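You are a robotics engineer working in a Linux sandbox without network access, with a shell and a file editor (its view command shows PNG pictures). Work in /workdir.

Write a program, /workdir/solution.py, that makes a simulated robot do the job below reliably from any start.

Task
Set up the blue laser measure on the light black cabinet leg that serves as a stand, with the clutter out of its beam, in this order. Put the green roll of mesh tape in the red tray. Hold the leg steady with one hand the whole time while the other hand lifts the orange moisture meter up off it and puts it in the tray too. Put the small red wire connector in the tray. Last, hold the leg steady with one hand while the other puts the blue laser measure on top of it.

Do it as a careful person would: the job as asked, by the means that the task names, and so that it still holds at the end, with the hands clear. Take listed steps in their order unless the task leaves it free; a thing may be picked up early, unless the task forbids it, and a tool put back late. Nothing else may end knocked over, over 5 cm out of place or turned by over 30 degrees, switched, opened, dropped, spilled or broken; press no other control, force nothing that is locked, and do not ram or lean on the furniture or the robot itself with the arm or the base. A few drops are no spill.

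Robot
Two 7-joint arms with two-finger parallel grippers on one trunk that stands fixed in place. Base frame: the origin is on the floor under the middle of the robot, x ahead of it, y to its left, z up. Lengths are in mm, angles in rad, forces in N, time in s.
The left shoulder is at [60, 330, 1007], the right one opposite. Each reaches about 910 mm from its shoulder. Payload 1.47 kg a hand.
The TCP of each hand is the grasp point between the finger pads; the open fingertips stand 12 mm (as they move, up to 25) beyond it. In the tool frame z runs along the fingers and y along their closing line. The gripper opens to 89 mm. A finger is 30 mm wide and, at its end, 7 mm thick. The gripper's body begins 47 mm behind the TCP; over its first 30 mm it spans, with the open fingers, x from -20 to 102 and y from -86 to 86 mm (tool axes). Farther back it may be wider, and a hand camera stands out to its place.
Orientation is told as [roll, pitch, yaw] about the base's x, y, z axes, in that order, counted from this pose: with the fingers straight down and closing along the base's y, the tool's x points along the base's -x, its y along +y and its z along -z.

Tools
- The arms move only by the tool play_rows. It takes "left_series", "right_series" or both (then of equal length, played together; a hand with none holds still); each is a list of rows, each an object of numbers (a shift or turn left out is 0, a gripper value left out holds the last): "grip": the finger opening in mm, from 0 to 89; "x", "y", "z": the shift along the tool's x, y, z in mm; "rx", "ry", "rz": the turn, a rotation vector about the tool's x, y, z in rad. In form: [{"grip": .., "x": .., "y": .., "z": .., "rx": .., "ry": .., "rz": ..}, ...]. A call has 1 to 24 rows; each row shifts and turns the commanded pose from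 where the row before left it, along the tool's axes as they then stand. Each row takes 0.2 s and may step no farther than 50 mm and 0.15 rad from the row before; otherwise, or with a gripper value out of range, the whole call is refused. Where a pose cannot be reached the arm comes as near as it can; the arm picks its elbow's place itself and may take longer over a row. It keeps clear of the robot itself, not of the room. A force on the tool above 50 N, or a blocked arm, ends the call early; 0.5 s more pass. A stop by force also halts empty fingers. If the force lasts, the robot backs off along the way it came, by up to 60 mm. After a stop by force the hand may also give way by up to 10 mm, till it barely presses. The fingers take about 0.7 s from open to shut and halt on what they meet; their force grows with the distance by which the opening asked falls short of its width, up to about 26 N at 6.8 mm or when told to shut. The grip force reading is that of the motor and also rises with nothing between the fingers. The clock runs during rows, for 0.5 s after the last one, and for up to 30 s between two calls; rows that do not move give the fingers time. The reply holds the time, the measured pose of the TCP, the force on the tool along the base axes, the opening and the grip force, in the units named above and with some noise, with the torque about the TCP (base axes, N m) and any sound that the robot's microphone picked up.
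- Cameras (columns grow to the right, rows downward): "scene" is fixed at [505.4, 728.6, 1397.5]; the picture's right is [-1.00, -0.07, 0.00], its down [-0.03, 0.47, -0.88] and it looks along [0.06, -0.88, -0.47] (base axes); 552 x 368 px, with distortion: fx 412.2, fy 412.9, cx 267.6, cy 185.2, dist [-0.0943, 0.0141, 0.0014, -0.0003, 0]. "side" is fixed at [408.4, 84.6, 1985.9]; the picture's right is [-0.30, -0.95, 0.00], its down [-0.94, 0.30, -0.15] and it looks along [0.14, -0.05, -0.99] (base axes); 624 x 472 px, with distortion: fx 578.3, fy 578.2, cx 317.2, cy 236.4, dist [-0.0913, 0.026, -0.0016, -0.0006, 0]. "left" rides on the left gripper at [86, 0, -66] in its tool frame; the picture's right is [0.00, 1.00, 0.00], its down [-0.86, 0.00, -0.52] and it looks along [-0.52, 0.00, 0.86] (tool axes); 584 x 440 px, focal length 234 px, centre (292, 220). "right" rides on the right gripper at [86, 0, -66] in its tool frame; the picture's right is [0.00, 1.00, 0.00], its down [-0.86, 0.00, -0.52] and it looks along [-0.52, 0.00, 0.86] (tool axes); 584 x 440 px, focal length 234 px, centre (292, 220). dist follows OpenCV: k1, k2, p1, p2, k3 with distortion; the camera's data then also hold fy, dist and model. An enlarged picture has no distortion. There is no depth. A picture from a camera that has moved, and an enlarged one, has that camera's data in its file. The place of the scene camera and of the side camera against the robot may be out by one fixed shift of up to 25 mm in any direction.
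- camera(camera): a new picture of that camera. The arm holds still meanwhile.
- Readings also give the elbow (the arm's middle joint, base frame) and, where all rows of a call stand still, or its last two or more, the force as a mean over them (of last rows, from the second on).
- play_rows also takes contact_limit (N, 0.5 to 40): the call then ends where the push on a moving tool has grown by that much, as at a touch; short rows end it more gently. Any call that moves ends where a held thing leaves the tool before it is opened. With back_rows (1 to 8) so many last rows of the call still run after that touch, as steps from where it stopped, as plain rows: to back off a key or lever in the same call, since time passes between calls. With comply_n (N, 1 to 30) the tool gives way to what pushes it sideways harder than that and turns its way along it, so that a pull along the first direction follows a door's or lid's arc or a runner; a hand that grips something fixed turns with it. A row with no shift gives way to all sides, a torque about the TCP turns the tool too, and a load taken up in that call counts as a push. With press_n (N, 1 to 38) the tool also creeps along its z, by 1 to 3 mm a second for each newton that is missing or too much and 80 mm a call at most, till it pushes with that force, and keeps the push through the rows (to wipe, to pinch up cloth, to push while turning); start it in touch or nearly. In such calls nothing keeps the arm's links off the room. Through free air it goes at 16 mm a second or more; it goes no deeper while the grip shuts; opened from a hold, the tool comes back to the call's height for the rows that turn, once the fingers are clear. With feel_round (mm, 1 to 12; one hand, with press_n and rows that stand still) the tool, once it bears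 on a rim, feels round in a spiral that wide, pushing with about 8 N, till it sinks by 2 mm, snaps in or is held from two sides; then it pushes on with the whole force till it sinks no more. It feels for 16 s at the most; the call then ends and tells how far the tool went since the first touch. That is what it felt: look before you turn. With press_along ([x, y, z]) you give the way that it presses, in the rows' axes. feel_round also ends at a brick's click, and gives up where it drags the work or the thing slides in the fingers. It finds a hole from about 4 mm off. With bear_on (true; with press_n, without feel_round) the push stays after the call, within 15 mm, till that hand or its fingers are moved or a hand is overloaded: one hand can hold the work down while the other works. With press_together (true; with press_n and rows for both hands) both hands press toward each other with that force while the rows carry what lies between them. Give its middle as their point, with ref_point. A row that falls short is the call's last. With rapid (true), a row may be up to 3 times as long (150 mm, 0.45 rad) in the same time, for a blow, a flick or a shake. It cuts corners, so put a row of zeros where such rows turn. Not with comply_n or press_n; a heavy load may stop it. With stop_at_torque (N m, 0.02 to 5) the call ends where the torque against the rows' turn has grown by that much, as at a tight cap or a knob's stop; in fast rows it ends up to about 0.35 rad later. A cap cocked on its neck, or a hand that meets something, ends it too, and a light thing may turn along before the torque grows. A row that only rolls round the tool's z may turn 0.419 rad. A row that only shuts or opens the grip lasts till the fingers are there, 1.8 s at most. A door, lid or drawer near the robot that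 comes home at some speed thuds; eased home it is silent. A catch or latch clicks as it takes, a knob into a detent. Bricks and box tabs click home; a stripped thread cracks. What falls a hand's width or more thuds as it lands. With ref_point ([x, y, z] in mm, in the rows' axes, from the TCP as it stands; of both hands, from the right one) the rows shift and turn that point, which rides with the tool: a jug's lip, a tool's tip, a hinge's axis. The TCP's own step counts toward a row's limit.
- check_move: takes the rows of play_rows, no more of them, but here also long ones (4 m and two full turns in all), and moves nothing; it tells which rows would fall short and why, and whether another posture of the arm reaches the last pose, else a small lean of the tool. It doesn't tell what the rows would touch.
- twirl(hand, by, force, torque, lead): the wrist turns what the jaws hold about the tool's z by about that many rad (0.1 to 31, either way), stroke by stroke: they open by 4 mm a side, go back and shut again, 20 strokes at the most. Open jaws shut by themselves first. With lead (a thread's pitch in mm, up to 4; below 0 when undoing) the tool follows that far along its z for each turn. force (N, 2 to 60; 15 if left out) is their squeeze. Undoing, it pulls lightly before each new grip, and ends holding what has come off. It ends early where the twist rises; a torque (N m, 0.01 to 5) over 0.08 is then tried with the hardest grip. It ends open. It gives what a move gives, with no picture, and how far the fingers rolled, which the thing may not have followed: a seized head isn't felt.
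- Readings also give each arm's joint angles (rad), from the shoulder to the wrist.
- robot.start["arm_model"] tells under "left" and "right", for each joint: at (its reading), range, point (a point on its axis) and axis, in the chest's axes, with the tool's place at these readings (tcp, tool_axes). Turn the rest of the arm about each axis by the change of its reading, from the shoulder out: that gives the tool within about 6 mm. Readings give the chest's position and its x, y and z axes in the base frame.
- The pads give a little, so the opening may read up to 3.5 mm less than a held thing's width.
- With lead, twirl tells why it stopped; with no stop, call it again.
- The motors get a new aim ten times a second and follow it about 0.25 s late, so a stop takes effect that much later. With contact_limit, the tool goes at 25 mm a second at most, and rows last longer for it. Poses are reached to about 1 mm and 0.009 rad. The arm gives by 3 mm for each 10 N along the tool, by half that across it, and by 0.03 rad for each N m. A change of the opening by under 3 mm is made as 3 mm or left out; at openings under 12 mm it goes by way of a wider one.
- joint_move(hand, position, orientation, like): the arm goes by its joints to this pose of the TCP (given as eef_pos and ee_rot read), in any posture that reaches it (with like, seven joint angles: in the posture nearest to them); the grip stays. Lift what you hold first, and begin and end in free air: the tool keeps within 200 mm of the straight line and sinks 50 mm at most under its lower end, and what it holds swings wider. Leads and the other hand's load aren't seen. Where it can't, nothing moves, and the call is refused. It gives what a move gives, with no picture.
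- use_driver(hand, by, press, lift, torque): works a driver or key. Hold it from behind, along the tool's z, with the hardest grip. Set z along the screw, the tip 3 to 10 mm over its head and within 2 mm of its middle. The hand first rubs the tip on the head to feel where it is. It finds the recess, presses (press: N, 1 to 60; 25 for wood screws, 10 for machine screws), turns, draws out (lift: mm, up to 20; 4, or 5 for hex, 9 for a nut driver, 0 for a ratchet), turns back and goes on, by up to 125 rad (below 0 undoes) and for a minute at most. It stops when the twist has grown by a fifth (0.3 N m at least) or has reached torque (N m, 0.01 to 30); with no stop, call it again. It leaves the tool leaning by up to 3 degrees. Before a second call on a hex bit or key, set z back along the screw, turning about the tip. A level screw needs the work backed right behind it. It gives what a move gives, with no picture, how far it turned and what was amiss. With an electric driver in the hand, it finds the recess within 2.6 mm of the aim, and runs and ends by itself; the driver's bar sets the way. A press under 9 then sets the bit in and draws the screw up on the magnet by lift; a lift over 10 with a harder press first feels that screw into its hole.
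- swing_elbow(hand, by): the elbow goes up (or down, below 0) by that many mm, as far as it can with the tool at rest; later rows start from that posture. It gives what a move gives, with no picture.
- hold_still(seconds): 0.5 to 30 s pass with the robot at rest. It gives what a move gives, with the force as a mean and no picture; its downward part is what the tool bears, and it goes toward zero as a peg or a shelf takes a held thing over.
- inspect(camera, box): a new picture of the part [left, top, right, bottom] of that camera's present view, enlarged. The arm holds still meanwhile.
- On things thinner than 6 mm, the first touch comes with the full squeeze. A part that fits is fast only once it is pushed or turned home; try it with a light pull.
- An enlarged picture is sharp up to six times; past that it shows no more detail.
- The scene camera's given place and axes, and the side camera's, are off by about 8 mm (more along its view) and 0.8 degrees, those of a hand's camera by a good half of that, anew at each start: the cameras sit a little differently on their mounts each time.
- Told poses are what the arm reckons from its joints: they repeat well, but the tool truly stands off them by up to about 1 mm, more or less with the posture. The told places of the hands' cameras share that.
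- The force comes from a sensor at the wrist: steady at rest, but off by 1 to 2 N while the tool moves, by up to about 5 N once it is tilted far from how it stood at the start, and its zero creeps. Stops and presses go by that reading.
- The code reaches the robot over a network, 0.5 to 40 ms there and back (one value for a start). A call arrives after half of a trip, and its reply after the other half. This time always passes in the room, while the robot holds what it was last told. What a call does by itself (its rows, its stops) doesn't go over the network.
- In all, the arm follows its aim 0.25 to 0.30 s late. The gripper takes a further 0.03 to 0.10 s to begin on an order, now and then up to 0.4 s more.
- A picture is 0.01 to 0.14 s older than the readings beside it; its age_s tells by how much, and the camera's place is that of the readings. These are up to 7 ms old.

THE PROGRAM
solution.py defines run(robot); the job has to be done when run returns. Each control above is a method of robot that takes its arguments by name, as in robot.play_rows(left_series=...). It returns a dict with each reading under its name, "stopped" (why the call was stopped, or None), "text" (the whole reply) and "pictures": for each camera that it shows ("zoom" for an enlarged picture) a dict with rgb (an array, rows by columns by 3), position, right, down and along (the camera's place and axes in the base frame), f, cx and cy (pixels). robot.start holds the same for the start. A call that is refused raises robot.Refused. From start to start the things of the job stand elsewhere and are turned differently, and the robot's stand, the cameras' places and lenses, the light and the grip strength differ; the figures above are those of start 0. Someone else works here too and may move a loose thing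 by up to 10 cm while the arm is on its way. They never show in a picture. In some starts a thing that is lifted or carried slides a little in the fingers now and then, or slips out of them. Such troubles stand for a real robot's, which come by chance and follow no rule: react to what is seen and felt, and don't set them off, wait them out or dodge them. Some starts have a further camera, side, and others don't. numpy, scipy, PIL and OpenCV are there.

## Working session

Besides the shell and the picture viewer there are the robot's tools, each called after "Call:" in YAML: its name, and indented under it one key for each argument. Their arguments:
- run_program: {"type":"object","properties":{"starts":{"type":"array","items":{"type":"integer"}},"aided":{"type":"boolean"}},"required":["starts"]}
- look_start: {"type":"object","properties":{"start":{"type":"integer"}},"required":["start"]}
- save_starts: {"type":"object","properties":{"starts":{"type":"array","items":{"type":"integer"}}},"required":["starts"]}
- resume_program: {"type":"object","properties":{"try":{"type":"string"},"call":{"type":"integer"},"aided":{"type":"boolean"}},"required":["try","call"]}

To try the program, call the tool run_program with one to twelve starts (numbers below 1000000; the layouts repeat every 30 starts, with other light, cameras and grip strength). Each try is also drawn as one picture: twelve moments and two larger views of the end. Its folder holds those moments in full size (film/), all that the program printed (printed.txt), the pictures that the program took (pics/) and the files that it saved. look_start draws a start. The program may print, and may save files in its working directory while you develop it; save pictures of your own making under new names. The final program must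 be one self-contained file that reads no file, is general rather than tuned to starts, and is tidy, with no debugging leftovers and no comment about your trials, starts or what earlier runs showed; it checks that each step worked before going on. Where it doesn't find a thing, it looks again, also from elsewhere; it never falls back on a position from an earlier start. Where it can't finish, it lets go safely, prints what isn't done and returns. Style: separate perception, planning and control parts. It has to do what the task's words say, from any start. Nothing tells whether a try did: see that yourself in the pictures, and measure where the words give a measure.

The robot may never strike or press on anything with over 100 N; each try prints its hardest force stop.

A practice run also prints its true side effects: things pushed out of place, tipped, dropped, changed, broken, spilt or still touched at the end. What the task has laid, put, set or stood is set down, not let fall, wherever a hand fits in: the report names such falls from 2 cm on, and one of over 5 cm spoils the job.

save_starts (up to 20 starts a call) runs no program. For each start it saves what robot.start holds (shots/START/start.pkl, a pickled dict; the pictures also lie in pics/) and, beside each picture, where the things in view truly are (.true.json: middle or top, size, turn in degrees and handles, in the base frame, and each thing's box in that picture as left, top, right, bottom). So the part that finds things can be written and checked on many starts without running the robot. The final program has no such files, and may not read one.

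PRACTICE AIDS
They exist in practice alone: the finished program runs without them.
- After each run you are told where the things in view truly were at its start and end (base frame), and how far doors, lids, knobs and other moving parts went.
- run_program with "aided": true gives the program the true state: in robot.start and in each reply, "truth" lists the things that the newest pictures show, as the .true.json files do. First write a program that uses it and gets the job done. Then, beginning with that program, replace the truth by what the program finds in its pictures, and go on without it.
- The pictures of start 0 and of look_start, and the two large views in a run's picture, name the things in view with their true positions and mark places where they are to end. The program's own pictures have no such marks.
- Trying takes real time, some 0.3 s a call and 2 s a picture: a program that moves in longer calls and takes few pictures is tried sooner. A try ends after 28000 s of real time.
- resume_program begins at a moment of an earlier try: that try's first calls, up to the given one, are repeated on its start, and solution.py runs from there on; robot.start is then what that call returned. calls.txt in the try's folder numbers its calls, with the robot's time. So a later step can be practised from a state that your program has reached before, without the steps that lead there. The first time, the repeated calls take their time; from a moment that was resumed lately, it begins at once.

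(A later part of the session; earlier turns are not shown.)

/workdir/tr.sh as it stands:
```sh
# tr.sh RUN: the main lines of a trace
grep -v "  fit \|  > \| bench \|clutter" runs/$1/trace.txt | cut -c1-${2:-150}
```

```bash
cd /workdir && sed -n 470,900p src/d_plan.py
```

```text
                           space.hand_clearance(tools[index], LEG_WIDTH + 16))
    index, clearance = index[clearance > 3], clearance[clearance > 3]
    joints, strain = space.postures(tools[index], LEG_WIDTH, leans=(0.0, -0.6, 0.6, -1.2, 1.2))
    costs = strain + tight(clearance, 8) + 4 * slopes[index] ** 2 + (heights[index] - 30) / 80
    holds = by_cost(SimpleNamespace(hand=space.hand, tool=tools[k], joints=joints[n],
                                    width=LEG_WIDTH, opening=LEG_OPENING, kind=azimuths[k],
                                    cost=costs[n] + space.room.mishaps[space.hand, azimuths[k]])
                    for n, k in enumerate(index) if np.isfinite(costs[n]))
    return thinned(holds, lambda hold: hold.kind, 3)


def thinned(options, key, count):
    """The first few options for each value of a key."""
    seen = Counter()
    return [option for option in options
            if seen.update([key(option)]) or seen[key(option)] <= count]


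# ---- Places to set things down: stacks of poses, and their costs ---------------------

def spun(poses, costs, degrees):
    """Each pose turned all round about its own upright."""
    turned = [pose_of(pose[:3, 3], (turn(z=yaw) @ pose)[:3, :3])
              for pose in poses for yaw in np.radians(np.arange(0, 360, degrees))]
    return np.array(turned).reshape(-1, 4, 4), np.repeat(costs, 360 // degrees)


def tray_targets(room, thing, attitude, ends=(-1, 1)):
    """Poses on the tray's free floor; the tape goes to an end, to leave room for the rest."""
    tray, around = room.poses[TRAY], room.imagined({thing: None})
    yaws = np.radians([0, 82, 90, 98, 180, 262, 270, 278, 45, 135, 225, 315])
    yaws = yaws[:1] if thing.round else yaws
    places = corners(np.arange(-108, 109, 3), np.arange(-66, 67, 3 if thing.round else 6), (0,))
    if thing is TAPE:
        places = corners(np.outer(ends, (41, 45)).ravel(), (0, -5, 5), (0,))
    poses = np.array([tray @ turn(z=yaw) @ attitude for yaw in yaws] * len(places))
    poses[:, :3, 3] = np.repeat(carry(tray, places), len(yaws), axis=0)
    poses[:, 2, 3] = thing.standing(0, 0, TRAY_FLOOR, 0, attitude)[2, 3]
    skins = placed(shift(z=12) @ poses, balls(thing.skin))
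    inside = from_box(carry(invert(tray), skins[..., :3]), *TRAY_INSIDE).max(axis=1) < -2.5
    poses, skins = poses[inside], skins[inside]
    clearance = around.from_things(skins)
    costs = tight(clearance, 10)
    if thing is TAPE:
        costs += (45 - np.abs(carry(invert(tray), poses[:, :3, 3])[:, 0])) / 8
    if thing is CONNECTOR:
        costs += tight(around.from_things(placed(shift(z=24) @ poses, balls([0 * UP], 12))), AMPLE)
    index = np.flatnonzero(clearance > 2.5)
    index = index[np.argsort(costs[index], kind="stable")]
    if thing is CONNECTOR:
        index = thinned(index, lambda k: tuple(np.round(poses[k, :2, 3] / 25)), 1)[:24]
    poses, costs = poses[index[:160]], costs[index[:160]]
    return spun(poses, costs, 20) if thing.round else (poses, costs)


def leg_targets(room, thing, attitude):
    """Poses on top of the leg; none for a thing that would not be upright."""
    x, y, _ = room.poses[LEG][:3, 3]
    count = int(attitude is UPRIGHT)
    return spun([thing.standing(x, y, LEG_TOP)] * count, np.zeros(count), 10)


def sparing(hold, thing, targets):
    """The targets at which a thing leaves the steadying hand its way out."""
    poses, costs = targets
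    swept = placed(hold.way_out.tools, hand_balls(round(hold.opening))).reshape(-1, 4)
    clearance = np.array([np.min(thing.distance(carry(invert(pose), swept[:, :3])) - swept[:, 3])
                          for pose in poses])
    return poses[clearance > 0.4], (costs + tight(clearance, 15))[clearance > 0.4]


def bench_targets(space, thing, attitude=None):
    """Poses on the free bench; the more easy grasps the hand has there, the cheaper."""
    room = space.room
    pose = room.poses[thing]
    present = resting_attitude(thing, pose)
    flat = thing.standing(0, 0, BENCH_TOP, heading((pose @ invert(present))[:, 0]),
                          present if attitude is None else attitude)
    offsets = corners(*[np.arange(-420, 421, 15 if thing is TAPE else 30)] * 2, (0,))
    places = (pose[:3, 3] + offsets @ room.bench[:3, :3].T) * [1, 1, 0] + flat[:3, 3]
    places = places[room.over_bench(places, 0.8 * thing.radius)
                    & (length(places - space.arm.shoulder) < 920)]
    if not len(places):
        return np.zeros((0, 4, 4)), np.zeros(0)
    poses = np.array([pose_of(place, flat[:3, :3]) for place in places])
    poses, _ = spun(poses, places[:, 0], 360 if thing.round else 20)
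    grasps = [g for g in GRASPS[thing](thing, flat) if g.cost < 3.5]
    grasps = grasps[::len(grasps) // 150 + 1]
    stretch = space.arm.stretch(poses[:, None] @ invert(flat) @ np.array([g.tool for g in grasps]))
    ease = np.exp(-np.array([g.cost for g in grasps]) - np.maximum(abs(stretch - 500) / 45 - 2, 0))
    ease = np.mean(ease * (stretch < Arm.LONGEST_STRETCH - 8), axis=1)
    clearance = room.imagined({thing: None}).from_things(placed(poses, balls(thing.skin[::2], 35)))
    costs = (-np.log(ease + 1e-9) + 1.5 * tight(clearance + 35, 60)
             + length((poses - pose)[:, :2, 3]) / 170)
    index = np.flatnonzero((ease > 0) & (clearance + 35 > 6))
    return poses[index], costs[index] - costs[index].min(initial=10)


def pitched(poses, tools, angle):
    """Poses turned about the tools' closing lines, by an angle that makes the tools steeper."""
    spins = Rotation.from_rotvec(tools[:, :3, 1] * -angle).as_matrix()
    result = poses.copy()
    result[:, :3, :3] = spins @ poses[:, :3, :3]
    return result


def lowered_skin(thing, pose):
    """Balls round a thing and where it is just before it is lowered, in its own frame."""
    return balls(np.vstack([thing.skin[::2], thing.skin[1::2] + 16 * pose[2, :3]]))


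def plan_releases(space, thing, held, width, targets, now, thorough=False):
    """Tool poses that put a held thing on one of the targets, cheapest first.

    Where the hand doesn't fit in all the way, it lets go a few mm short, or with one end of
    the thing down first.
    """
    poses, costs = targets
    index = np.argsort(costs, kind="stable")
    releases = []
    easings = [(0, 0), (5, 0), (0, 0.1), (10, 0), (0, 0.18), (14, 0), (0, 0.25)]
    for short, pitch in easings + [(7, 0.15), (18, 0)] * thorough:
        if not len(index) or len(releases) > (40 if thorough else 8):
            break
        if pitch and (thing is TAPE or poses[0, 2, 3] > LEG_TOP):
            continue
        ends = pitched(poses[index], poses[index] @ invert(held), pitch)
        falls = thing.foot(poses[index]) - thing.foot(ends) + short
        ends[:, 2, 3] += falls
        tools = ends @ invert(held)
        kept = np.flatnonzero(space.arm.in_range(tools))[:450]
        beside = space.from_other_arm(placed(ends[kept], lowered_skin(thing, ends[0])))
        clearance = np.minimum(space.hand_clearance(tools[kept], width + 8),
                               beside - 1 + 3 * thorough)
        kept, clearance, beside = (values[clearance > 1.5 - thorough]
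                                   for values in (kept, clearance, beside))
        cost = (costs[index[kept]] + falls[kept] / 6 + 1.5 * tight(clearance, 8)
                + 2 * tight(beside, AMPLE) + 0.1 * apart(tools[kept], now)[1])
        order = np.argsort(cost)[:100]
        _, strain = space.postures(tools[kept[order]], width)
        releases += [SimpleNamespace(tool=tools[kept[k]], target=poses[index[kept[k]]],
                                     short=short, cost=cost[k] + strain[n])
                     for n, k in enumerate(order) if np.isfinite(strain[n])]
        index = np.delete(index, kept)
    return by_cost(releases)


# ---- Moving a thing ------------------------------------------------------------------

def plan_lift(space, joints, thing, held, width):
    """The way of a grasped thing up off its place.

    It goes inward too where the arm is stretched, it tips up where the arm has no room
    above, and it first slides out where something hangs over the thing.
    """
    def is_roofed(tool):
        above = placed(shift(z=25) @ tool[None] @ held, balls(thing.skin))
        return space.room.from_fixtures(above)[0] < 8

    tool = space.arm.tool(joints)
    inward, front = space.inward(tool[:3, 3]), -space.room.bench[:3, 1]
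    ups = [[12 * UP], [12 * UP + 12 * inward], [2 * UP + 2 * inward, 10 * UP + 30 * inward]]
    slides = [[1.5 * UP, 1.5 * UP + way * front, 12 * UP + (way + 4) * front]
              for way in (14, 28, 42)]
    ways = [(way, 0) for way in (slides + ups if is_roofed(tool) else ups + slides)]
    for way, pitch in ways + [(way, -0.07) for way in ups[:2]]:
        start = pitched((tool @ held)[None], tool[None], pitch)[0] @ invert(held)
        result = space.sweep(joints, [shift(*step) @ start for step in way], width)
        if result is not None and result.clearance > 0 and not is_roofed(result.tools[-1]):
            load = space.load_clearance(thing, result.tools @ held)
            if load.min() > min(load[0], 0) - 2 and load[-1] > min(load[0] + 2, 5):
                result.roofed = is_roofed(tool)
                return result
    return None


def plan_carry(space, joints, thing, held, width, release, thorough):
    """A low way of a held thing to a point over its target, and from there down."""
    tool = space.arm.tool(joints)
    foot, goal_foot = thing.foot(tool @ held), thing.foot(release.tool @ held)
    drops = np.arange(14, 170, 4.0)
    skins = placed(np.array([shift(z=z) for z in drops]) @ release.tool @ held, balls(thing.skin))
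    barred = np.minimum(space.from_other_arm(skins) + 3 * thorough,
                        space.room.from_fixtures(skins)) < 1.5
    if barred[0]:
        return None
    clear = space.from_all(skins[:np.argmax(np.r_[barred, True])])
    needed = np.clip(clear[:12].max() - 1.5, 2 - 4 * thorough, 8)
    lowest = goal_foot + drops[np.argmax(clear > min(1.3 * needed, clear.max() - 0.1))]
    heights = np.array([22, 74, 86, 114, 145] + [67, 100, 108, 128] * thorough)
    levels = np.unique(np.clip(BENCH_TOP + heights + 8 * (thing is TAPE), lowest,
                               goal_foot + drops[len(clear) - 1]))
    overs = np.array([shift(z=level - goal_foot) @ release.tool for level in levels])
    levels = levels[np.isfinite(space.postures(overs, width)[1])]
    inward = space.inward((tool[:3, 3] + release.tool[:3, 3]) / 2)
    first = space.load_clearance(thing, (tool @ held)[None])[0]
    found = []
    ways = list(itertools.product(levels, (0, 40), (0, 90, -90), (0.5,), (0, 1)))
    if thorough:
        ways += list(itertools.product(levels, (0, 80), (0, 50, 140), (0.25, 0.75), (-1, 1)))
    for level, drawn, aside, share, early in ways:
        if sum(result.level == level for result in found) == 2:
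            continue
        start = shift(*(max(level - foot, 0) * UP + drawn * inward)) @ tool
        over = shift(z=level - goal_foot) @ release.tool
        halfway = shift(*(aside * inward)) @ blend(start, over, share)
        if early:
            halfway[2, 3] = (max if early > 0 else min)(start[2, 3], over[2, 3])
        waypoints = [start, halfway, over]
        load = space.load_clearance(thing, subdivided([tool] + waypoints, 15, 0.15) @ held)
        if (load.min() < min(needed, first - 1.5)
                or not space.room.over_bench((halfway @ held)[None, :3, 3], 20)[0]):
            continue
        result = space.sweep(joints, waypoints + [release.tool], width)
        if result is None or result.clearance < 0.5:
            continue
        over_steps = len(subdivided([tool] + waypoints, 8, 0.06))
        passing = space.hand_clearance(result.tools[3:over_steps], width).min()
        result.level = level
        result.cost = (1.5 * tight(passing, 12) + 0.5 * tight(result.clearance, 6)
                       + 0.3 * tight(load.min(), 12) + 0.3 * space.arm.strain(result.path).max()
                       + (abs(aside) + drawn + level - BENCH_TOP) / 400)
        found.append(result)
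        if passing > 8 or len(found) == 8:
            break
    return cheapest(found)


def plan_delivery(space, joints, thing, held, width, targets, tries, thorough=False):
    """How to bring a held thing onto a target and get the hand out; None if there's no way."""
    tried = []
    now = space.arm.tool(joints)
    for release in plan_releases(space, thing, held, width, targets, now, thorough):
        if any(np.all(np.less(apart(release.tool, tool), (25, 0.3))) for tool in tried):
            continue
        if len(tried) == tries:
            break
        tried.append(release.tool)
        release.carry = plan_carry(space, joints, thing, held, width, release, thorough)
        if release.carry is None:
            continue
        after = space.imagined({thing: release.target})
        for spare in (22, 14, 8):
            release.opening = width + spare
            release.way_out = plan_way_out(after, release.carry.path[-1], release.opening, 70)
            if release.way_out is not None and (spare == 8 or release.way_out.clearance > 2.5):
                release.cost += release.carry.cost + release.way_out.cost
                return release
    return None


def plan_options(space, thing, targets, enough):
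    """Grasps from which a target can be reached, each with its releases, cheapest first."""
    bare = space.imagined({thing: None})
    options, known = [], {}
    grasps = [grasp for grasp in (plan_grasps(space, thing) if len(targets[0]) else ())
              if (targets[0][0] @ invert(grasp.held))[2, 2] < -0.35]
    for grasp in thinned(grasps, lambda grasp: grasp.kind, 3)[:110]:
        if sum(option.cost < grasp.cost + 1.2 for option in options) >= enough:
            break
        if grasp.kind not in known:
            known[grasp.kind] = plan_releases(bare, thing, grasp.held, grasp.width, targets,
                                              grasp.tool)
        releases = known[grasp.kind]
        if releases:
            options.append(SimpleNamespace(grasp=grasp, releases=releases,
                                           cost=grasp.cost + releases[0].cost))
    return by_cost(options)


def plan_move(space, thing, grasp, targets):
    """The whole way of a thing in this grasp: in, up, over, down and out; None if there's none."""
    bare = space.imagined({thing: None})
    way_in = plan_way_in(space, grasp.joints, grasp.opening, 90)
    lift = way_in and plan_lift(bare, grasp.joints, thing, grasp.held, grasp.width)
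    delivery = lift and plan_delivery(bare, lift.path[-1], thing, grasp.held, grasp.width,
                                      targets, tries=3)
    return delivery and SimpleNamespace(grasp=grasp, way_in=way_in, lift=lift, delivery=delivery,
                                        hold=None, target=delivery.target,
                                        cost=grasp.cost + way_in.cost + delivery.cost)


def first_few(plans, count, tries):
    """The cheapest of the first plans that work out."""
    return cheapest(itertools.islice(filter(None, itertools.islice(plans, tries)), count))


def plan_alone(space, thing, targets):
    """A move of a thing to a target by one hand, the other arm staying as it is."""
    return first_few((plan_move(space, thing, option.grasp, targets)
                      for option in plan_options(space, thing, targets, 14)), 2, 14)


def pair_up(space, thing, options, holds):
    """Pairs of a grasp and a hold of the leg that leave each other room, cheapest first."""
    cases = [(option.grasp, release) for option in options for release in option.releases[:30]]
    costs = np.array([grasp.cost + release.cost for grasp, release in cases])

    def room_needed(grasp, release, model):
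        return np.vstack([placed(grasp.tool, model(round(grasp.opening))),
                          placed(release.tool, model(round(grasp.width + 14))),
                          placed(release.target, lowered_skin(thing, release.target)[::2])])

    coarse = np.array([room_needed(grasp, release, hand_bulk) for grasp, release in cases])
    pairs = []
    for hold in holds:
        beside = Workspace(space.room.imagined(stances={hold.hand: (hold.joints, hold.width)}),
                           space.hand)
        hopes = from_balls(coarse, beside.coarse).min(axis=1) + 8 - BETWEEN_ARMS
        index = np.argsort(costs + 2.5 * tight(hopes, 30))[:40]
        index = index[hopes[index] > -8]
        if len(index):
            fine = np.array([room_needed(*cases[k], hand_balls) for k in index])
            pairs += [SimpleNamespace(grasp=cases[k][0], hold=hold, space=beside, spare=gap,
                                      cost=costs[k] + hold.cost + 2.5 * tight(gap, 30))
                      for k, gap in zip(index, beside.from_other_arm(fine)) if gap > 3]
    pairs = thinned(by_cost(pairs), lambda pair: (pair.grasp.kind, pair.hold.kind), 1)
    return thinned(thinned(pairs, lambda pair: pair.grasp.kind, 2), lambda pair: pair.hold.kind, 5)


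def plan_steadied(space, thing, targets):
    """A move of a thing by one hand, together with a hold of the leg by the other."""
    holder = Workspace(space.room, other(space.hand))

    def worked_out(pair):
        hold = copy.copy(pair.hold)
        hold.way_in = plan_way_in(holder, hold.joints, hold.opening, 90)
        if hold.way_in is None or hold.way_in.clearance < 2:
            return None
        plan = plan_move(pair.space, thing, pair.grasp, targets)
        hold.way_out = plan and plan_way_out(holder.imagined({thing: plan.target}), hold.joints,
                                             hold.opening, 80)
        if hold.way_out is None or hold.way_out.clearance < 2:
            return None
        plan.hold = hold
        plan.spare = pair.spare  #DEV
        plan.cost += hold.cost + hold.way_out.cost + 2.5 * tight(pair.spare, 30)
        return plan

    options = plan_options(space, thing, targets, 40)
    holds = options and plan_holds(holder)
    pairs = holds and pair_up(space, thing, options, holds)
    return first_few(map(worked_out, pairs), 2, 16)


def plan_drag(space, thing, targets):
    """A slide of a thing over the bench, under the shut fingertips; None if there's none."""
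    pose = space.room.poses[thing]
    poses, costs = targets
    distances, angles = apart(poses, pose)
    index = np.flatnonzero((angles < 0.01) & (distances > 10) & (distances < 300))
    lies_flat = pose[2, 2] > 0.997 and thing.foot(pose) < BENCH_TOP + 2
    if thing.bare is None or not lies_flat or not len(index):
        return None
    tools, effort = [], []
    for point, tilt, side in itertools.product(carry(pose, thing.bare),
                                               np.radians([25, 38, 48, 56, 62, 67]),
                                               np.radians([0, -15, 15])):
        tools.append(aimed(point, heading(point - space.arm.shoulder) + side, tilt)
                     @ shift(15, 0, 1 - fingertip(0)))
        effort.append(0.3 * tilt ** 2 + abs(side) + length((point - space.arm.shoulder)[:2]) / 300)
    tools = shift(z=8) @ np.array(tools)
    joints, strain = space.postures(tools, 0)
    effort = np.where(space.hand_clearance(tools, 0) > 6, effort + strain, np.inf)
    bare = space.imagined({thing: None})
    for k in np.argsort(effort)[:6]:
        way_in = np.isfinite(effort[k]) and plan_way_in(space, joints[k], 0, 60)
        for n in index[np.argsort(costs[index])][:25] if way_in else ():
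            slide = shift(*(poses[n] - pose)[:2, 3])
            passing = bare.room.from_things(
                placed(subdivided([pose, slide @ pose], 8, 1), balls(thing.skin)))
            if passing.min() < min(passing[0] - 1, 12 if thing is not TAPE else 6):
                continue
            way = bare.sweep(joints[k], [shift(z=-8) @ slide @ tools[k]], 0)
            way_out = way and way.clearance > 3 and plan_way_out(bare, way.path[-1], 0, 60)
            if way_out:
                touch = SimpleNamespace(hand=space.hand, tool=tools[k], opening=0)
                return SimpleNamespace(touch=touch, way_in=way_in, slide=slide, way_out=way_out,
                                       target=slide @ pose, cost=costs[n] + strain[k] + 1)
    return None


def relocations(space, planner, thing, targets):
    """Plans that take a thing to one of the targets, each to another part of the bench."""
    poses, costs = targets
    while len(poses) and (plan := planner(space, thing, (poses, costs))):
        distances, angles = apart(poses, plan.target)
        near = (distances < 45) & ((angles < 0.4) | thing.round)
        plan.targets = poses[near], distances[near] / 30 + 2 * angles[near] * (not thing.round)
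        plan.cost += planner is plan_alone
        yield plan
        others = distances > np.where(angles < 0.5, 70, 45)
        poses, costs = poses[others], costs[others]


def plan_relocation(room, thing, hands, plan_step, fair):
    """A drag or a move on the bench after which plan_step(room) succeeds best.

    If none does that, the one that leaves the thing handiest.
    """
    sources = []
    for worker in HANDS:
        targets = bench_targets(Workspace(room, worker), thing)
        sources += [relocations(Workspace(room, hand), planner, thing, targets)
                    for hand, planner in itertools.product(hands, (plan_drag, plan_alone))]
    plans = []
    for rank, batch in enumerate(itertools.islice(itertools.zip_longest(*sources), 7)):
        for plan in filter(None, batch):
            plan.then = plan_step(room.imagined({thing: plan.target}))
            plan.cost += plan.then.cost if plan.then else 20
            plans.append(plan)
        if any(plan.then and plan.then.cost < fair + rank for plan in plans):
            break
    return cheapest(plans)


def plan_righting(room, thing, hands):
    """A move that stands a fallen device on an end, or lays it upright from there."""
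    on_end = abs(room.poses[thing][2, 0]) > 0.7
    plans = []
    for hand, attitude in itertools.product(hands, [UPRIGHT] if on_end else ON_END):
        space = Workspace(room, hand)
        found = relocations(space, plan_alone, thing, bench_targets(space, thing, attitude))
        plans.append(next((plan for plan in itertools.islice(found, 4) if on_end or plan_righting(
            room.imagined({thing: plan.target}), thing, hands)), None))
    return cheapest(plans)
```

```bash
cd /workdir && ls -d runs/*start18 runs/*start48 runs/*start78; for r in $(ls -d runs/*start48 runs/*start78); do echo $r; bash tr.sh $(basename $r) 170 | sed -n '/===== laser/,$p' | grep "PLAN\|SETB"; done; grep -l "measure key slides" runs/*/*.txt | head -3; ls runs/031_start108
```

```text
runs/020_start18
runs/027_start48
runs/030_start78
runs/027_start48
227.8|  82 PLAN 5 none
227.8| 103 PLAN 6 l 7.9(g0.5 t0 x18 o28|d1.2 sh0 cl11) None
289.9| 106 PLAN 7 r 5.0(g2.8 t60 x32 o28|d1.0 sh0 cl6) hold 0.8 spare 19 slope 11
289.9| 127 PLAN 8 l 5.6(g0.5 t0 x18 o28|d0.5 sh0 cl11) None
352.3| 131 PLAN 9 r 3.4(g1.6 t52 x52 o28|d0.9 sh0 cl16) hold 0.8 spare 22 slope 11
runs/030_start78
251.9| 105 PLAN 5 none
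251.9| 130 PLAN 6 l 8.0(g0.6 t0 x23 o28|d1.5 sh0 cl11) None
313.2| 133 PLAN 7 r 5.0(g2.9 t60 x32 o28|d0.9 sh0 cl10) hold 0.8 spare 19 slope 11
313.2| 158 PLAN 8 l 5.7(g0.5 t0 x18 o28|d0.5 sh0 cl11) None
376.5| 161 PLAN 9 r 3.5(g1.6 t52 x52 o28|d1.0 sh0 cl16) hold 0.8 spare 22 slope 11
412.0| 162 SETBACK the laser measure slipped out of the fingers
419.4| 163 PLAN 10 r 2.6(g1.2 t60 x31 o28|d1.5 sh0 cl15) None
calls.txt
film
film.png
p01.pkl
p02.pkl
p03.pkl
p04.pkl
p05.pkl
p06.pkl
p07.pkl
p08.pkl
p09.pkl
p10.pkl
p11.pkl
p12.pkl
p13.pkl
p14.pkl
p15.pkl
p16.pkl
p17.pkl
p18.pkl
p19.pkl
p20.pkl
p21.pkl
p22.pkl
pics
printed.txt
robot.pkl
s001.pkl
s002.pkl
s003.pkl
s004.pkl
s005.pkl
s006.pkl
s007.pkl
s008.pkl
s009.pkl
s010.pkl
s011.pkl
s012.pkl
s013.pkl
s014.pkl
s015.pkl
s016.pkl
s017.pkl
s018.pkl
s019.pkl
s020.pkl
s021.pkl
s022.pkl
s023.pkl
s024.pkl
s025.pkl
s026.pkl
s027.pkl
s028.pkl
s029.pkl
s030.pkl
s031.pkl
s032.pkl
s033.pkl
s034.pkl
s035.pkl
s036.pkl
s037.pkl
s038.pkl
s039.pkl
s040.pkl
s041.pkl
s042.pkl
s043.pkl
s044.pkl
s045.pkl
s046.pkl
s047.pkl
s048.pkl
s049.pkl
s050.pkl
s051.pkl
s052.pkl
s053.pkl
s054.pkl
s055.pkl
s056.pkl
s057.pkl
s058.pkl
s059.pkl
s060.pkl
s061.pkl
s062.pkl
s063.pkl
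s064.pkl
s065.pkl
s066.pkl
s067.pkl
s068.pkl
s069.pkl
s070.pkl
s071.pkl
s072.pkl
s073.pkl
s074.pkl
s075.pkl
s076.pkl
s077.pkl
s078.pkl
s079.pkl
s080.pkl
s081.pkl
s082.pkl
s083.pkl
s084.pkl
s085.pkl
s086.pkl
s087.pkl
s088.pkl
s089.pkl
s090.pkl
s091.pkl
s092.pkl
s093.pkl
s094.pkl
s095.pkl
s096.pkl
s097.pkl
s098.pkl
s099.pkl
s100.pkl
s101.pkl
s102.pkl
s103.pkl
s104.pkl
s105.pkl
s106.pkl
s107.pkl
s108.pkl
s109.pkl
s110.pkl
s111.pkl
s112.pkl
s113.pkl
s114.pkl
solution.py
trace.txt
```

```bash
cd /workdir && cat src/a_geometry.py | sed -n 130,361p; cat src/dev_hooks.py
```

```text
def rounded_box(long, wide, high, radius):
    layers = []
    for angle, side in itertools.product(np.radians([0, 45, 88]), (-1, 1)):
        inset = 2 * radius * (1 - np.cos(angle))
        z = side * (high / 2 - radius + radius * np.sin(angle))
        layers.append(rounded_rectangle(long - inset, wide - inset, radius * np.cos(angle), z))
    return np.vstack(layers)


def corners(xs, ys, zs):
    return np.array(list(itertools.product(xs, ys, zs)), float)


def edges(xs, ys, zs, spacing=12.0):
    """Points along the edges of a box."""
    spans = (xs, ys, zs)
    points = []
    for axis, (low, high) in enumerate(spans):
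        marks = np.linspace(low, high, int(np.ceil(abs(high - low) / spacing)) + 1)
        points.append(corners(*spans[:axis], marks, *spans[axis + 1:]))
    return np.unique(np.vstack(points), axis=0)


def balls(points, radius=0.0):
    """Rows of x, y, z and radius."""
    points = np.asarray(points, float)
    return np.c_[points, np.broadcast_to(radius, len(points))]


def bounds(group):
    """The low and the high corner of the box round a group of balls (or a stack of groups)."""
    *middles, radii = np.ascontiguousarray(np.moveaxis(group, -1, 0))
    return (np.stack([(values - radii).min(axis=-1, initial=1e6) for values in middles], -1),
            np.stack([(values + radii).max(axis=-1, initial=-1e6) for values in middles], -1))


def from_slabs(*beyond):
    """Signed distance from a solid, given how far points lie beyond each of its slabs."""
    outside = np.sqrt(sum(np.square(np.maximum(part, 0)) for part in beyond))
    return outside + np.minimum(functools.reduce(np.maximum, beyond), 0)


def from_span(values, span):
    return np.abs(values - (span[0] + span[1]) / 2) - (span[1] - span[0]) / 2


def from_box(points, *spans):
    return from_slabs(*[from_span(points[..., axis], span) for axis, span in enumerate(spans)])


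def from_tube(points, radii, zs):
    radius = np.hypot(points[..., 0], points[..., 1])
    return from_slabs(from_span(radius, radii), from_span(points[..., 2], zs))


def from_drum(points, radius, zs):
    return from_tube(points, (-radius, radius), zs)


class Shape:
    """What a camera sees: convex parts of one colour, and parts that hide them.

    mark is a flat outline on the top, where the colour ends too: a display or a hole.
    face is the top's own outline, where that shows better from above than the whole does.
    plain picks the points of the parts' outline that have the colour.
    """

    def __init__(self, colour, parts, covers=(), mark=None, face=None, plain=None):
        self.colour, self.parts, self.covers = colour, parts, list(covers)
        self.mark, self.face, self.plain = mark, face, plain


class Thing(Shape):
    """A thing of the job. Its frame lies in its middle, z up, x along its length.

    distance tells how far points are from it, skin holds points along its edges, and bare
    the points of its top where a finger may press.
    """

    def __init__(self, name, size, distance, skin, bare=None, **looks):
        super().__init__(**looks)
        self.bare = bare
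        self.name, self.size, self.distance, self.skin = name, np.array(size), distance, skin
        self.round = size[0] == size[1]
        self.radius = length(skin).max()

    def foot(self, poses):
        """The height of its lowest point in a pose (or in a stack of poses)."""
        return carry(poses, np.vstack(self.parts))[..., 2].min(axis=-1)

    def standing(self, x, y, level, yaw=0.0, attitude=UPRIGHT):
        """Its pose at rest on a level."""
        return shift(x, y, level - self.foot(attitude)) @ turn(z=yaw) @ attitude


def device(name, colour, size, display, fittings):
    """A hand-held device: a rounded box with a display, dark grips, switches and pins."""
    boxes = [tuple((-side / 2, side / 2) for side in size)] + fittings
    return Thing(name, size, lambda p: np.minimum.reduce([from_box(p, *box) for box in boxes]),
                 np.vstack([edges(*box) for box in boxes]),
                 corners((18, 38), (0,), (size[2] / 2,)), colour=colour,
                 parts=[rounded_box(*size, 6.5)],
                 mark=corners(display, (-15.4, 15.4), (size[2] / 2 + 0.3,)),
                 plain=lambda p: (from_span(p[:, 0], (-48, -2)) > 0) | (np.abs(p[:, 1]) < 18))


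TRAY_INSIDE = ((-126, 126), (-86, 86), (-26, 300))
TRAY_FLOOR = BENCH_TOP + 4
TAPE_RADII = (34.0, 75.0)
LEG_DRUMS = ((37.5, (-50, -40)), (18.5, (-45, 9)), (14.5, (0, 50)))
LEG_TOP = BENCH_TOP + 100

TRAY = Thing("red tray", (268, 188, 60),
             lambda p: np.maximum(from_box(p, (-134, 134), (-94, 94), (-30, 30)),
                                  -from_box(p, *TRAY_INSIDE)),
             edges((-130, 130), (-90, 90), (-30, 30), 30), colour="red",
             parts=[np.vstack([rounded_rectangle(268, 188, 15, 30),
                               rounded_rectangle(268, 188, 15, 26),
                               rounded_rectangle(258, 178, 10, -30)])])
TAPE = Thing("mesh tape", (150, 150, 50), lambda p: from_tube(p, TAPE_RADII, (-25, 25)),
             drum(75, -25, 25), ring(54, 25, 12), colour="green",
             parts=[drum(74.6, -25, 25)], mark=ring(34.3, 25), face=ring(74.6, 25))
METER = device("moisture meter", "orange", (130, 55, 28), (-1, 54),
               [((-60, -38), (-8, 8), (14, 29)), ((65, 80), (-11, 11), (-2, 2))])
LASER = device("laser measure", "blue", (125, 55, 30), (-1, 52),
               [((-55, -38), (-8, 8), (15, 30)), ((-25, -7), (-9, 9), (15, 24))])
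CONNECTOR = Thing("wire connector", (17, 17, 26), lambda p: from_drum(p, 9.0, (-13, 13)),
                  np.vstack([ring(8.5, -13, 8), ring(5, 13, 8)]), colour="red",
                  parts=[np.vstack([ring(8, -13, 16), ring(4.3, 13, 16)])])
LEG = Thing("cabinet leg", (75, 75, 100),
            lambda p: np.minimum.reduce([from_drum(p, *part) for part in LEG_DRUMS]),
            np.vstack([ring(radius, z, 12) for radius, zs in LEG_DRUMS for z in zs]),
            colour="black", parts=[np.vstack([drum(37.5, -50, -42), ring(35.5, -40)]),
                                   drum(18.5, -45, 8),
                                   np.vstack([drum(13.7, 0, 47), ring(12.5, 49)])])

# Fixed parts of the workplace, as boxes in the frame of the bench's free front corner.
FIXTURES = {
    "bench": ((-2500, 0), (0, 620), (-900, 0)),
    "bench's edging": ((-2500, 6), (-6, 20), (-60, 0)),
    "side counter": ((-2500, -690), (-700, 0), (-900, 0)),
    "robot's stand": ((-2500, 2500), (-2500, 2500), (-900, -130)),
    "wall": ((-2500, 2500), (615, 900), (-900, 1500)),
    "wall rail": ((-2500, 2500), (584, 620), (52, 180)),
    "tools by the wall": ((30, 2500), (545, 620), (-900, 1500)),
    "wall cabinet": ((-2500, -190), (225, 620), (530, 1500)),
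    "dust sheet": ((-2500, 25), (190, 240), (455, 1500)),
    "dust sheet's hem": ((-400, 10), (200, 230), (440, 1500)),
    "dust sheet's low point": ((-400, -50), (200, 230), (421, 1500)),
}

# How things can rest. A device may lie on a side, or tilted on its keys; the laser also stands.
LYING = [UPRIGHT, turn(x=np.pi / 2), turn(x=-np.pi / 2), turn(y=0.135) @ turn(x=np.pi)]
ON_END = [turn(y=-np.pi / 2), turn(y=np.pi / 2)]
ATTITUDES = {TRAY: [UPRIGHT], LEG: [UPRIGHT], TAPE: [UPRIGHT], METER: LYING,
             LASER: LYING + ON_END, CONNECTOR: [UPRIGHT, ON_END[1]]}


def resting_attitude(thing, pose):
    """Of the ways in which a thing can lie flat, the one nearest to a pose."""
    return max(ATTITUDES[thing], key=lambda attitude: attitude[2, :3] @ pose[2, :3])


OPEN = 89.0
HAND_CAMERA = pose_of((86.3, 0, -66), [[0, -0.856, -0.517], [1, 0, 0], [0, -0.517, 0.856]])


def fingertip(gap):
    """How far the fingertips stand beyond the TCP; they swing forward as the jaws close."""
    return np.sqrt(55.0 ** 2 - (gap / 2 - 9) ** 2) - 30


def fingers(gap):
    """The two fingers as a camera sees them, in the tool frame."""
    tip, parts, covers = fingertip(gap) - 2.5, [], []
    for side in (-1, 1):
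        def across(near, far):
            return side * (gap / 2 + near), side * (gap / 2 + far)
        parts += [corners((-15.1, 15.1), across(2, 7.1), (tip - 41, tip)),
                  corners((-14.5, 14.5), across(-0.1, 3), (tip - 40, tip + 0.5))]
        covers += [corners((-11, 11), across(3, 15), (tip - 45, tip - 8)),
                   corners((-18, 18), across(-1, 22), (tip - 75, tip - 36))]
    return Shape("grey", parts, covers + [corners((0, 22), (-44, 44), (-49, -47))])


def linkage(gap):
    """The knuckle of one finger and the bend of its link, in the tool frame."""
    return (np.array([0, gap / 2 + 9, fingertip(gap) - 48]),
            np.array([0, np.interp(gap, (0, 38, 60, 89), (45, 63, 71, 81)),
                      np.interp(gap, (0, 38, 60, 89), (-45, -53, -61, -74))]))


@functools.lru_cache(maxsize=None)
def hand_balls(gap):
    """Balls that make up the hand in detail, in the tool frame."""
    tip, inner = fingertip(gap), gap / 2
    knuckle, bend = linkage(gap)
    side = np.vstack([
        balls(edges((-15, 15), (inner, inner + 7), (tip - 41, tip), 11)),
        balls(corners((-9, 9), (inner + 13,), tip - np.arange(9, 46, 9))),
        balls(corners((-15, 0, 15), (inner + 17,), (tip - 47,))),
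        balls(knuckle + corners((-7, 7), (0,), (0,)), 9),
        balls(np.linspace(knuckle, bend, 5)[1:], 8),
        balls(np.linspace(bend, (0, 45, -90), 3)[1:], 10)])
    palm = np.vstack([
        balls(corners((-21, 4, 30), np.linspace(-50, 50, 7), (-48,)), 2),
        balls(corners((4,), (-28, 0, 28), (-73,)), 27),
        balls(corners((0,), (-17, 17), (-110,)), 38),
        balls(corners((-57, -33), (-17, 0, 17), (-122, -83)), 2),
        balls([(x, y, z) for x, z in ((76, -79), (98, -67), (110, -89), (88, -101))
               for y in (-16, 0, 16)], 4),
        balls([(93, 0, -84), (68, 0, -104), (45, 0, -119)], 17),
        balls(corners((0,), (0,), (-150, -185, -220, -253)), 46)])
    return np.vstack([side, side * [1, -1, 1, 1], palm])


@functools.lru_cache(maxsize=None)
def hand_bulk(gap):
    """A few large balls that enclose the hand, in the tool frame."""
    knuckle, bend = linkage(gap)
    side = np.vstack([balls(corners((0,), (gap / 2 + 5,), fingertip(gap) - np.array([11, 30])), 19),
                      balls(np.linspace(knuckle, bend, 3), (19, 14, 14)),
                      balls([(4, 24, -78)], 40)])
    return np.vstack([side, side * [1, -1, 1, 1],
                      balls([(-45, 0, -102), (93, 0, -84), (58, 0, -110)], (28, 26, 22)),
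                      balls(corners((0,), (0,), (-115, -160, -205, -253)), 48)])


def placed(poses, shape):
    """Balls given in the frame of a pose (or of a stack of poses), in the outer frame."""
    middles = carry(poses, shape[:, :3])
    return np.concatenate([middles, np.broadcast_to(shape[:, 3:], middles.shape[:-1] + (1,))], -1)


import pickle, time, re
np.set_printoptions(precision=1, suppress=True, linewidth=220)
DEV = SimpleNamespace(n=0, shots=0, file=None, truth={}, t0=time.time(), clock=0, robot=None)
TRUE = {TRAY: 'punch list tray', TAPE: 'mesh tape', METER: 'moisture meter', LASER: 'laser measure', CONNECTOR: 'wire connector', LEG: 'cabinet leg'}
def note(*a):
    if DEV.file:
        print('%5.1f|%4.0f' % (DEV.clock, time.process_time()), *[('%.2f' % x if isinstance(x, (float, np.floating)) else x) for x in a], file=DEV.file, flush=True)
def start_trace(robot):
    DEV.file = open('trace.txt', 'w')
    pickle.dump({k: robot.start[k] for k in ('arm_model', 'chest position', 'chest axes')}, open('robot.pkl', 'wb'))
    def picture(self, camera):
        reply = self.robot.camera(camera=camera); DEV.raw = reply.get('truth')
        return reply['pictures'][camera]
    Driver.picture = picture; DEV.raw = robot.start.get('truth')
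def true_pose(thing):
    raw = DEV.raw
    if isinstance(raw, dict): raw = raw.get('things')
    for t in raw or ():
        if t['name'] == TRUE[thing] and 'centre' in t:
            return shift(*t['centre']) @ turn(z=np.radians(t['yaw'])) @ shift(-7.5 if thing is METER else 0)
def trace_call(driver, control, arguments, reply):
    DEV.n += 1; DEV.clock = reply['clock']
    h = arguments.get('hand') or ('left' if 'left_series' in arguments else 'right')
    rows = arguments.get(h + '_series', [])
    extra = [l for l in reply['text'].split('\n') if l.strip() and not l.startswith(('left_', 'right_', 'chest', 'clock')) and 'joints allow a turn' not in l and not l.startswith('stopped')]
    dq = ' dq %.2f' % np.abs(driver.joints(h) - arguments['like']).max() if 'like' in arguments else ''
    note('  >', h[0], control[:5], len(rows), driver.tool(h)[:3, 3], 'F', np.array(reply[h + '_wrist_force']), 'g', driver.gap(h), dq, (reply['stopped'] or '')[:110], ' '.join(extra)[:260])
def dump_room(room):
    return dict(bench=room.bench, poses={k.name: v for k, v in room.poses.items()}, stances=dict(room.stances), clutter=None if room.clutter is None else room.clutter.data)
def keep_shot(job, shot, picture):
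    DEV.shots += 1; shot.number = DEV.shots; DEV.room = job.room
    shot.truth = {k: true_pose(k) for k in TRUE}
    pickle.dump(dict(camera=shot.camera, picture=picture, mounts=dict(job.mounts), gap=shot.gap, bodies=shot.bodies, things={k.name: v for k, v in shot.things.items()}, truth={k.name: v for k, v in shot.truth.items()}, load=job.load and job.load.thing.name, room=dump_room(job.room)), open('s%03d.pkl' % DEV.shots, 'wb'))
def off_truth(shot, thing, pose):
    t = shot.truth[thing]
    return '' if t is None else 'err %s' % (pose - t)[:3, 3]
def note_sight(job, what, thing, shots, found):
    old = job.room.poses.get(thing)
    note('     ', what, thing.name.split()[-1], ','.join(s.camera[0] + str(s.number) for s in shots), *(('none',) if found is None else (found.pose[:3, 3], '%.0f' % np.degrees(heading(found.pose[:, 0])), 'up %.0f' % found.pose[2, 2], 'sup', found.support, 'view', found.in_view, 'moved', '-' if old is None else apart(old, found.pose)[0], off_truth(shots[-1], thing, found.pose))))
def note_clutter(room):
    if room.clutter is not None:
        p = carry(invert(room.bench), np.c_[room.clutter.data, np.zeros(room.clutter.n)])
        note('clutter', len(p), p.min(0)[:2], p.max(0)[:2])
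def note_plan(p):
    DEV.plans = getattr(DEV, 'plans', 0) + 1
    pickle.dump(dump_room(DEV.room), open('p%02d.pkl' % DEV.plans, 'wb'))
    if not p: return note('PLAN', DEV.plans, 'none')
    if hasattr(p, 'touch'): return note('PLAN', DEV.plans, 'drag', p.touch.hand, p.slide[:2, 3], p.cost)
    g = p.grasp; d = p.delivery
    note('PLAN', DEV.plans, '%s %.1f(g%.1f t%.0f x%.0f o%d|d%.1f sh%d cl%.0f)' % (g.hand[0], p.cost, g.cost, np.degrees(np.arccos(-g.tool[2, 2])), length(g.held[:3, 3]), g.opening - g.width, d.cost, d.short, d.carry.clearance), p.hold and 'hold %.1f spare %.0f slope %.0f' % (p.hold.cost, p.spare, np.degrees(np.arcsin(-p.hold.tool[2, 2]))))
```

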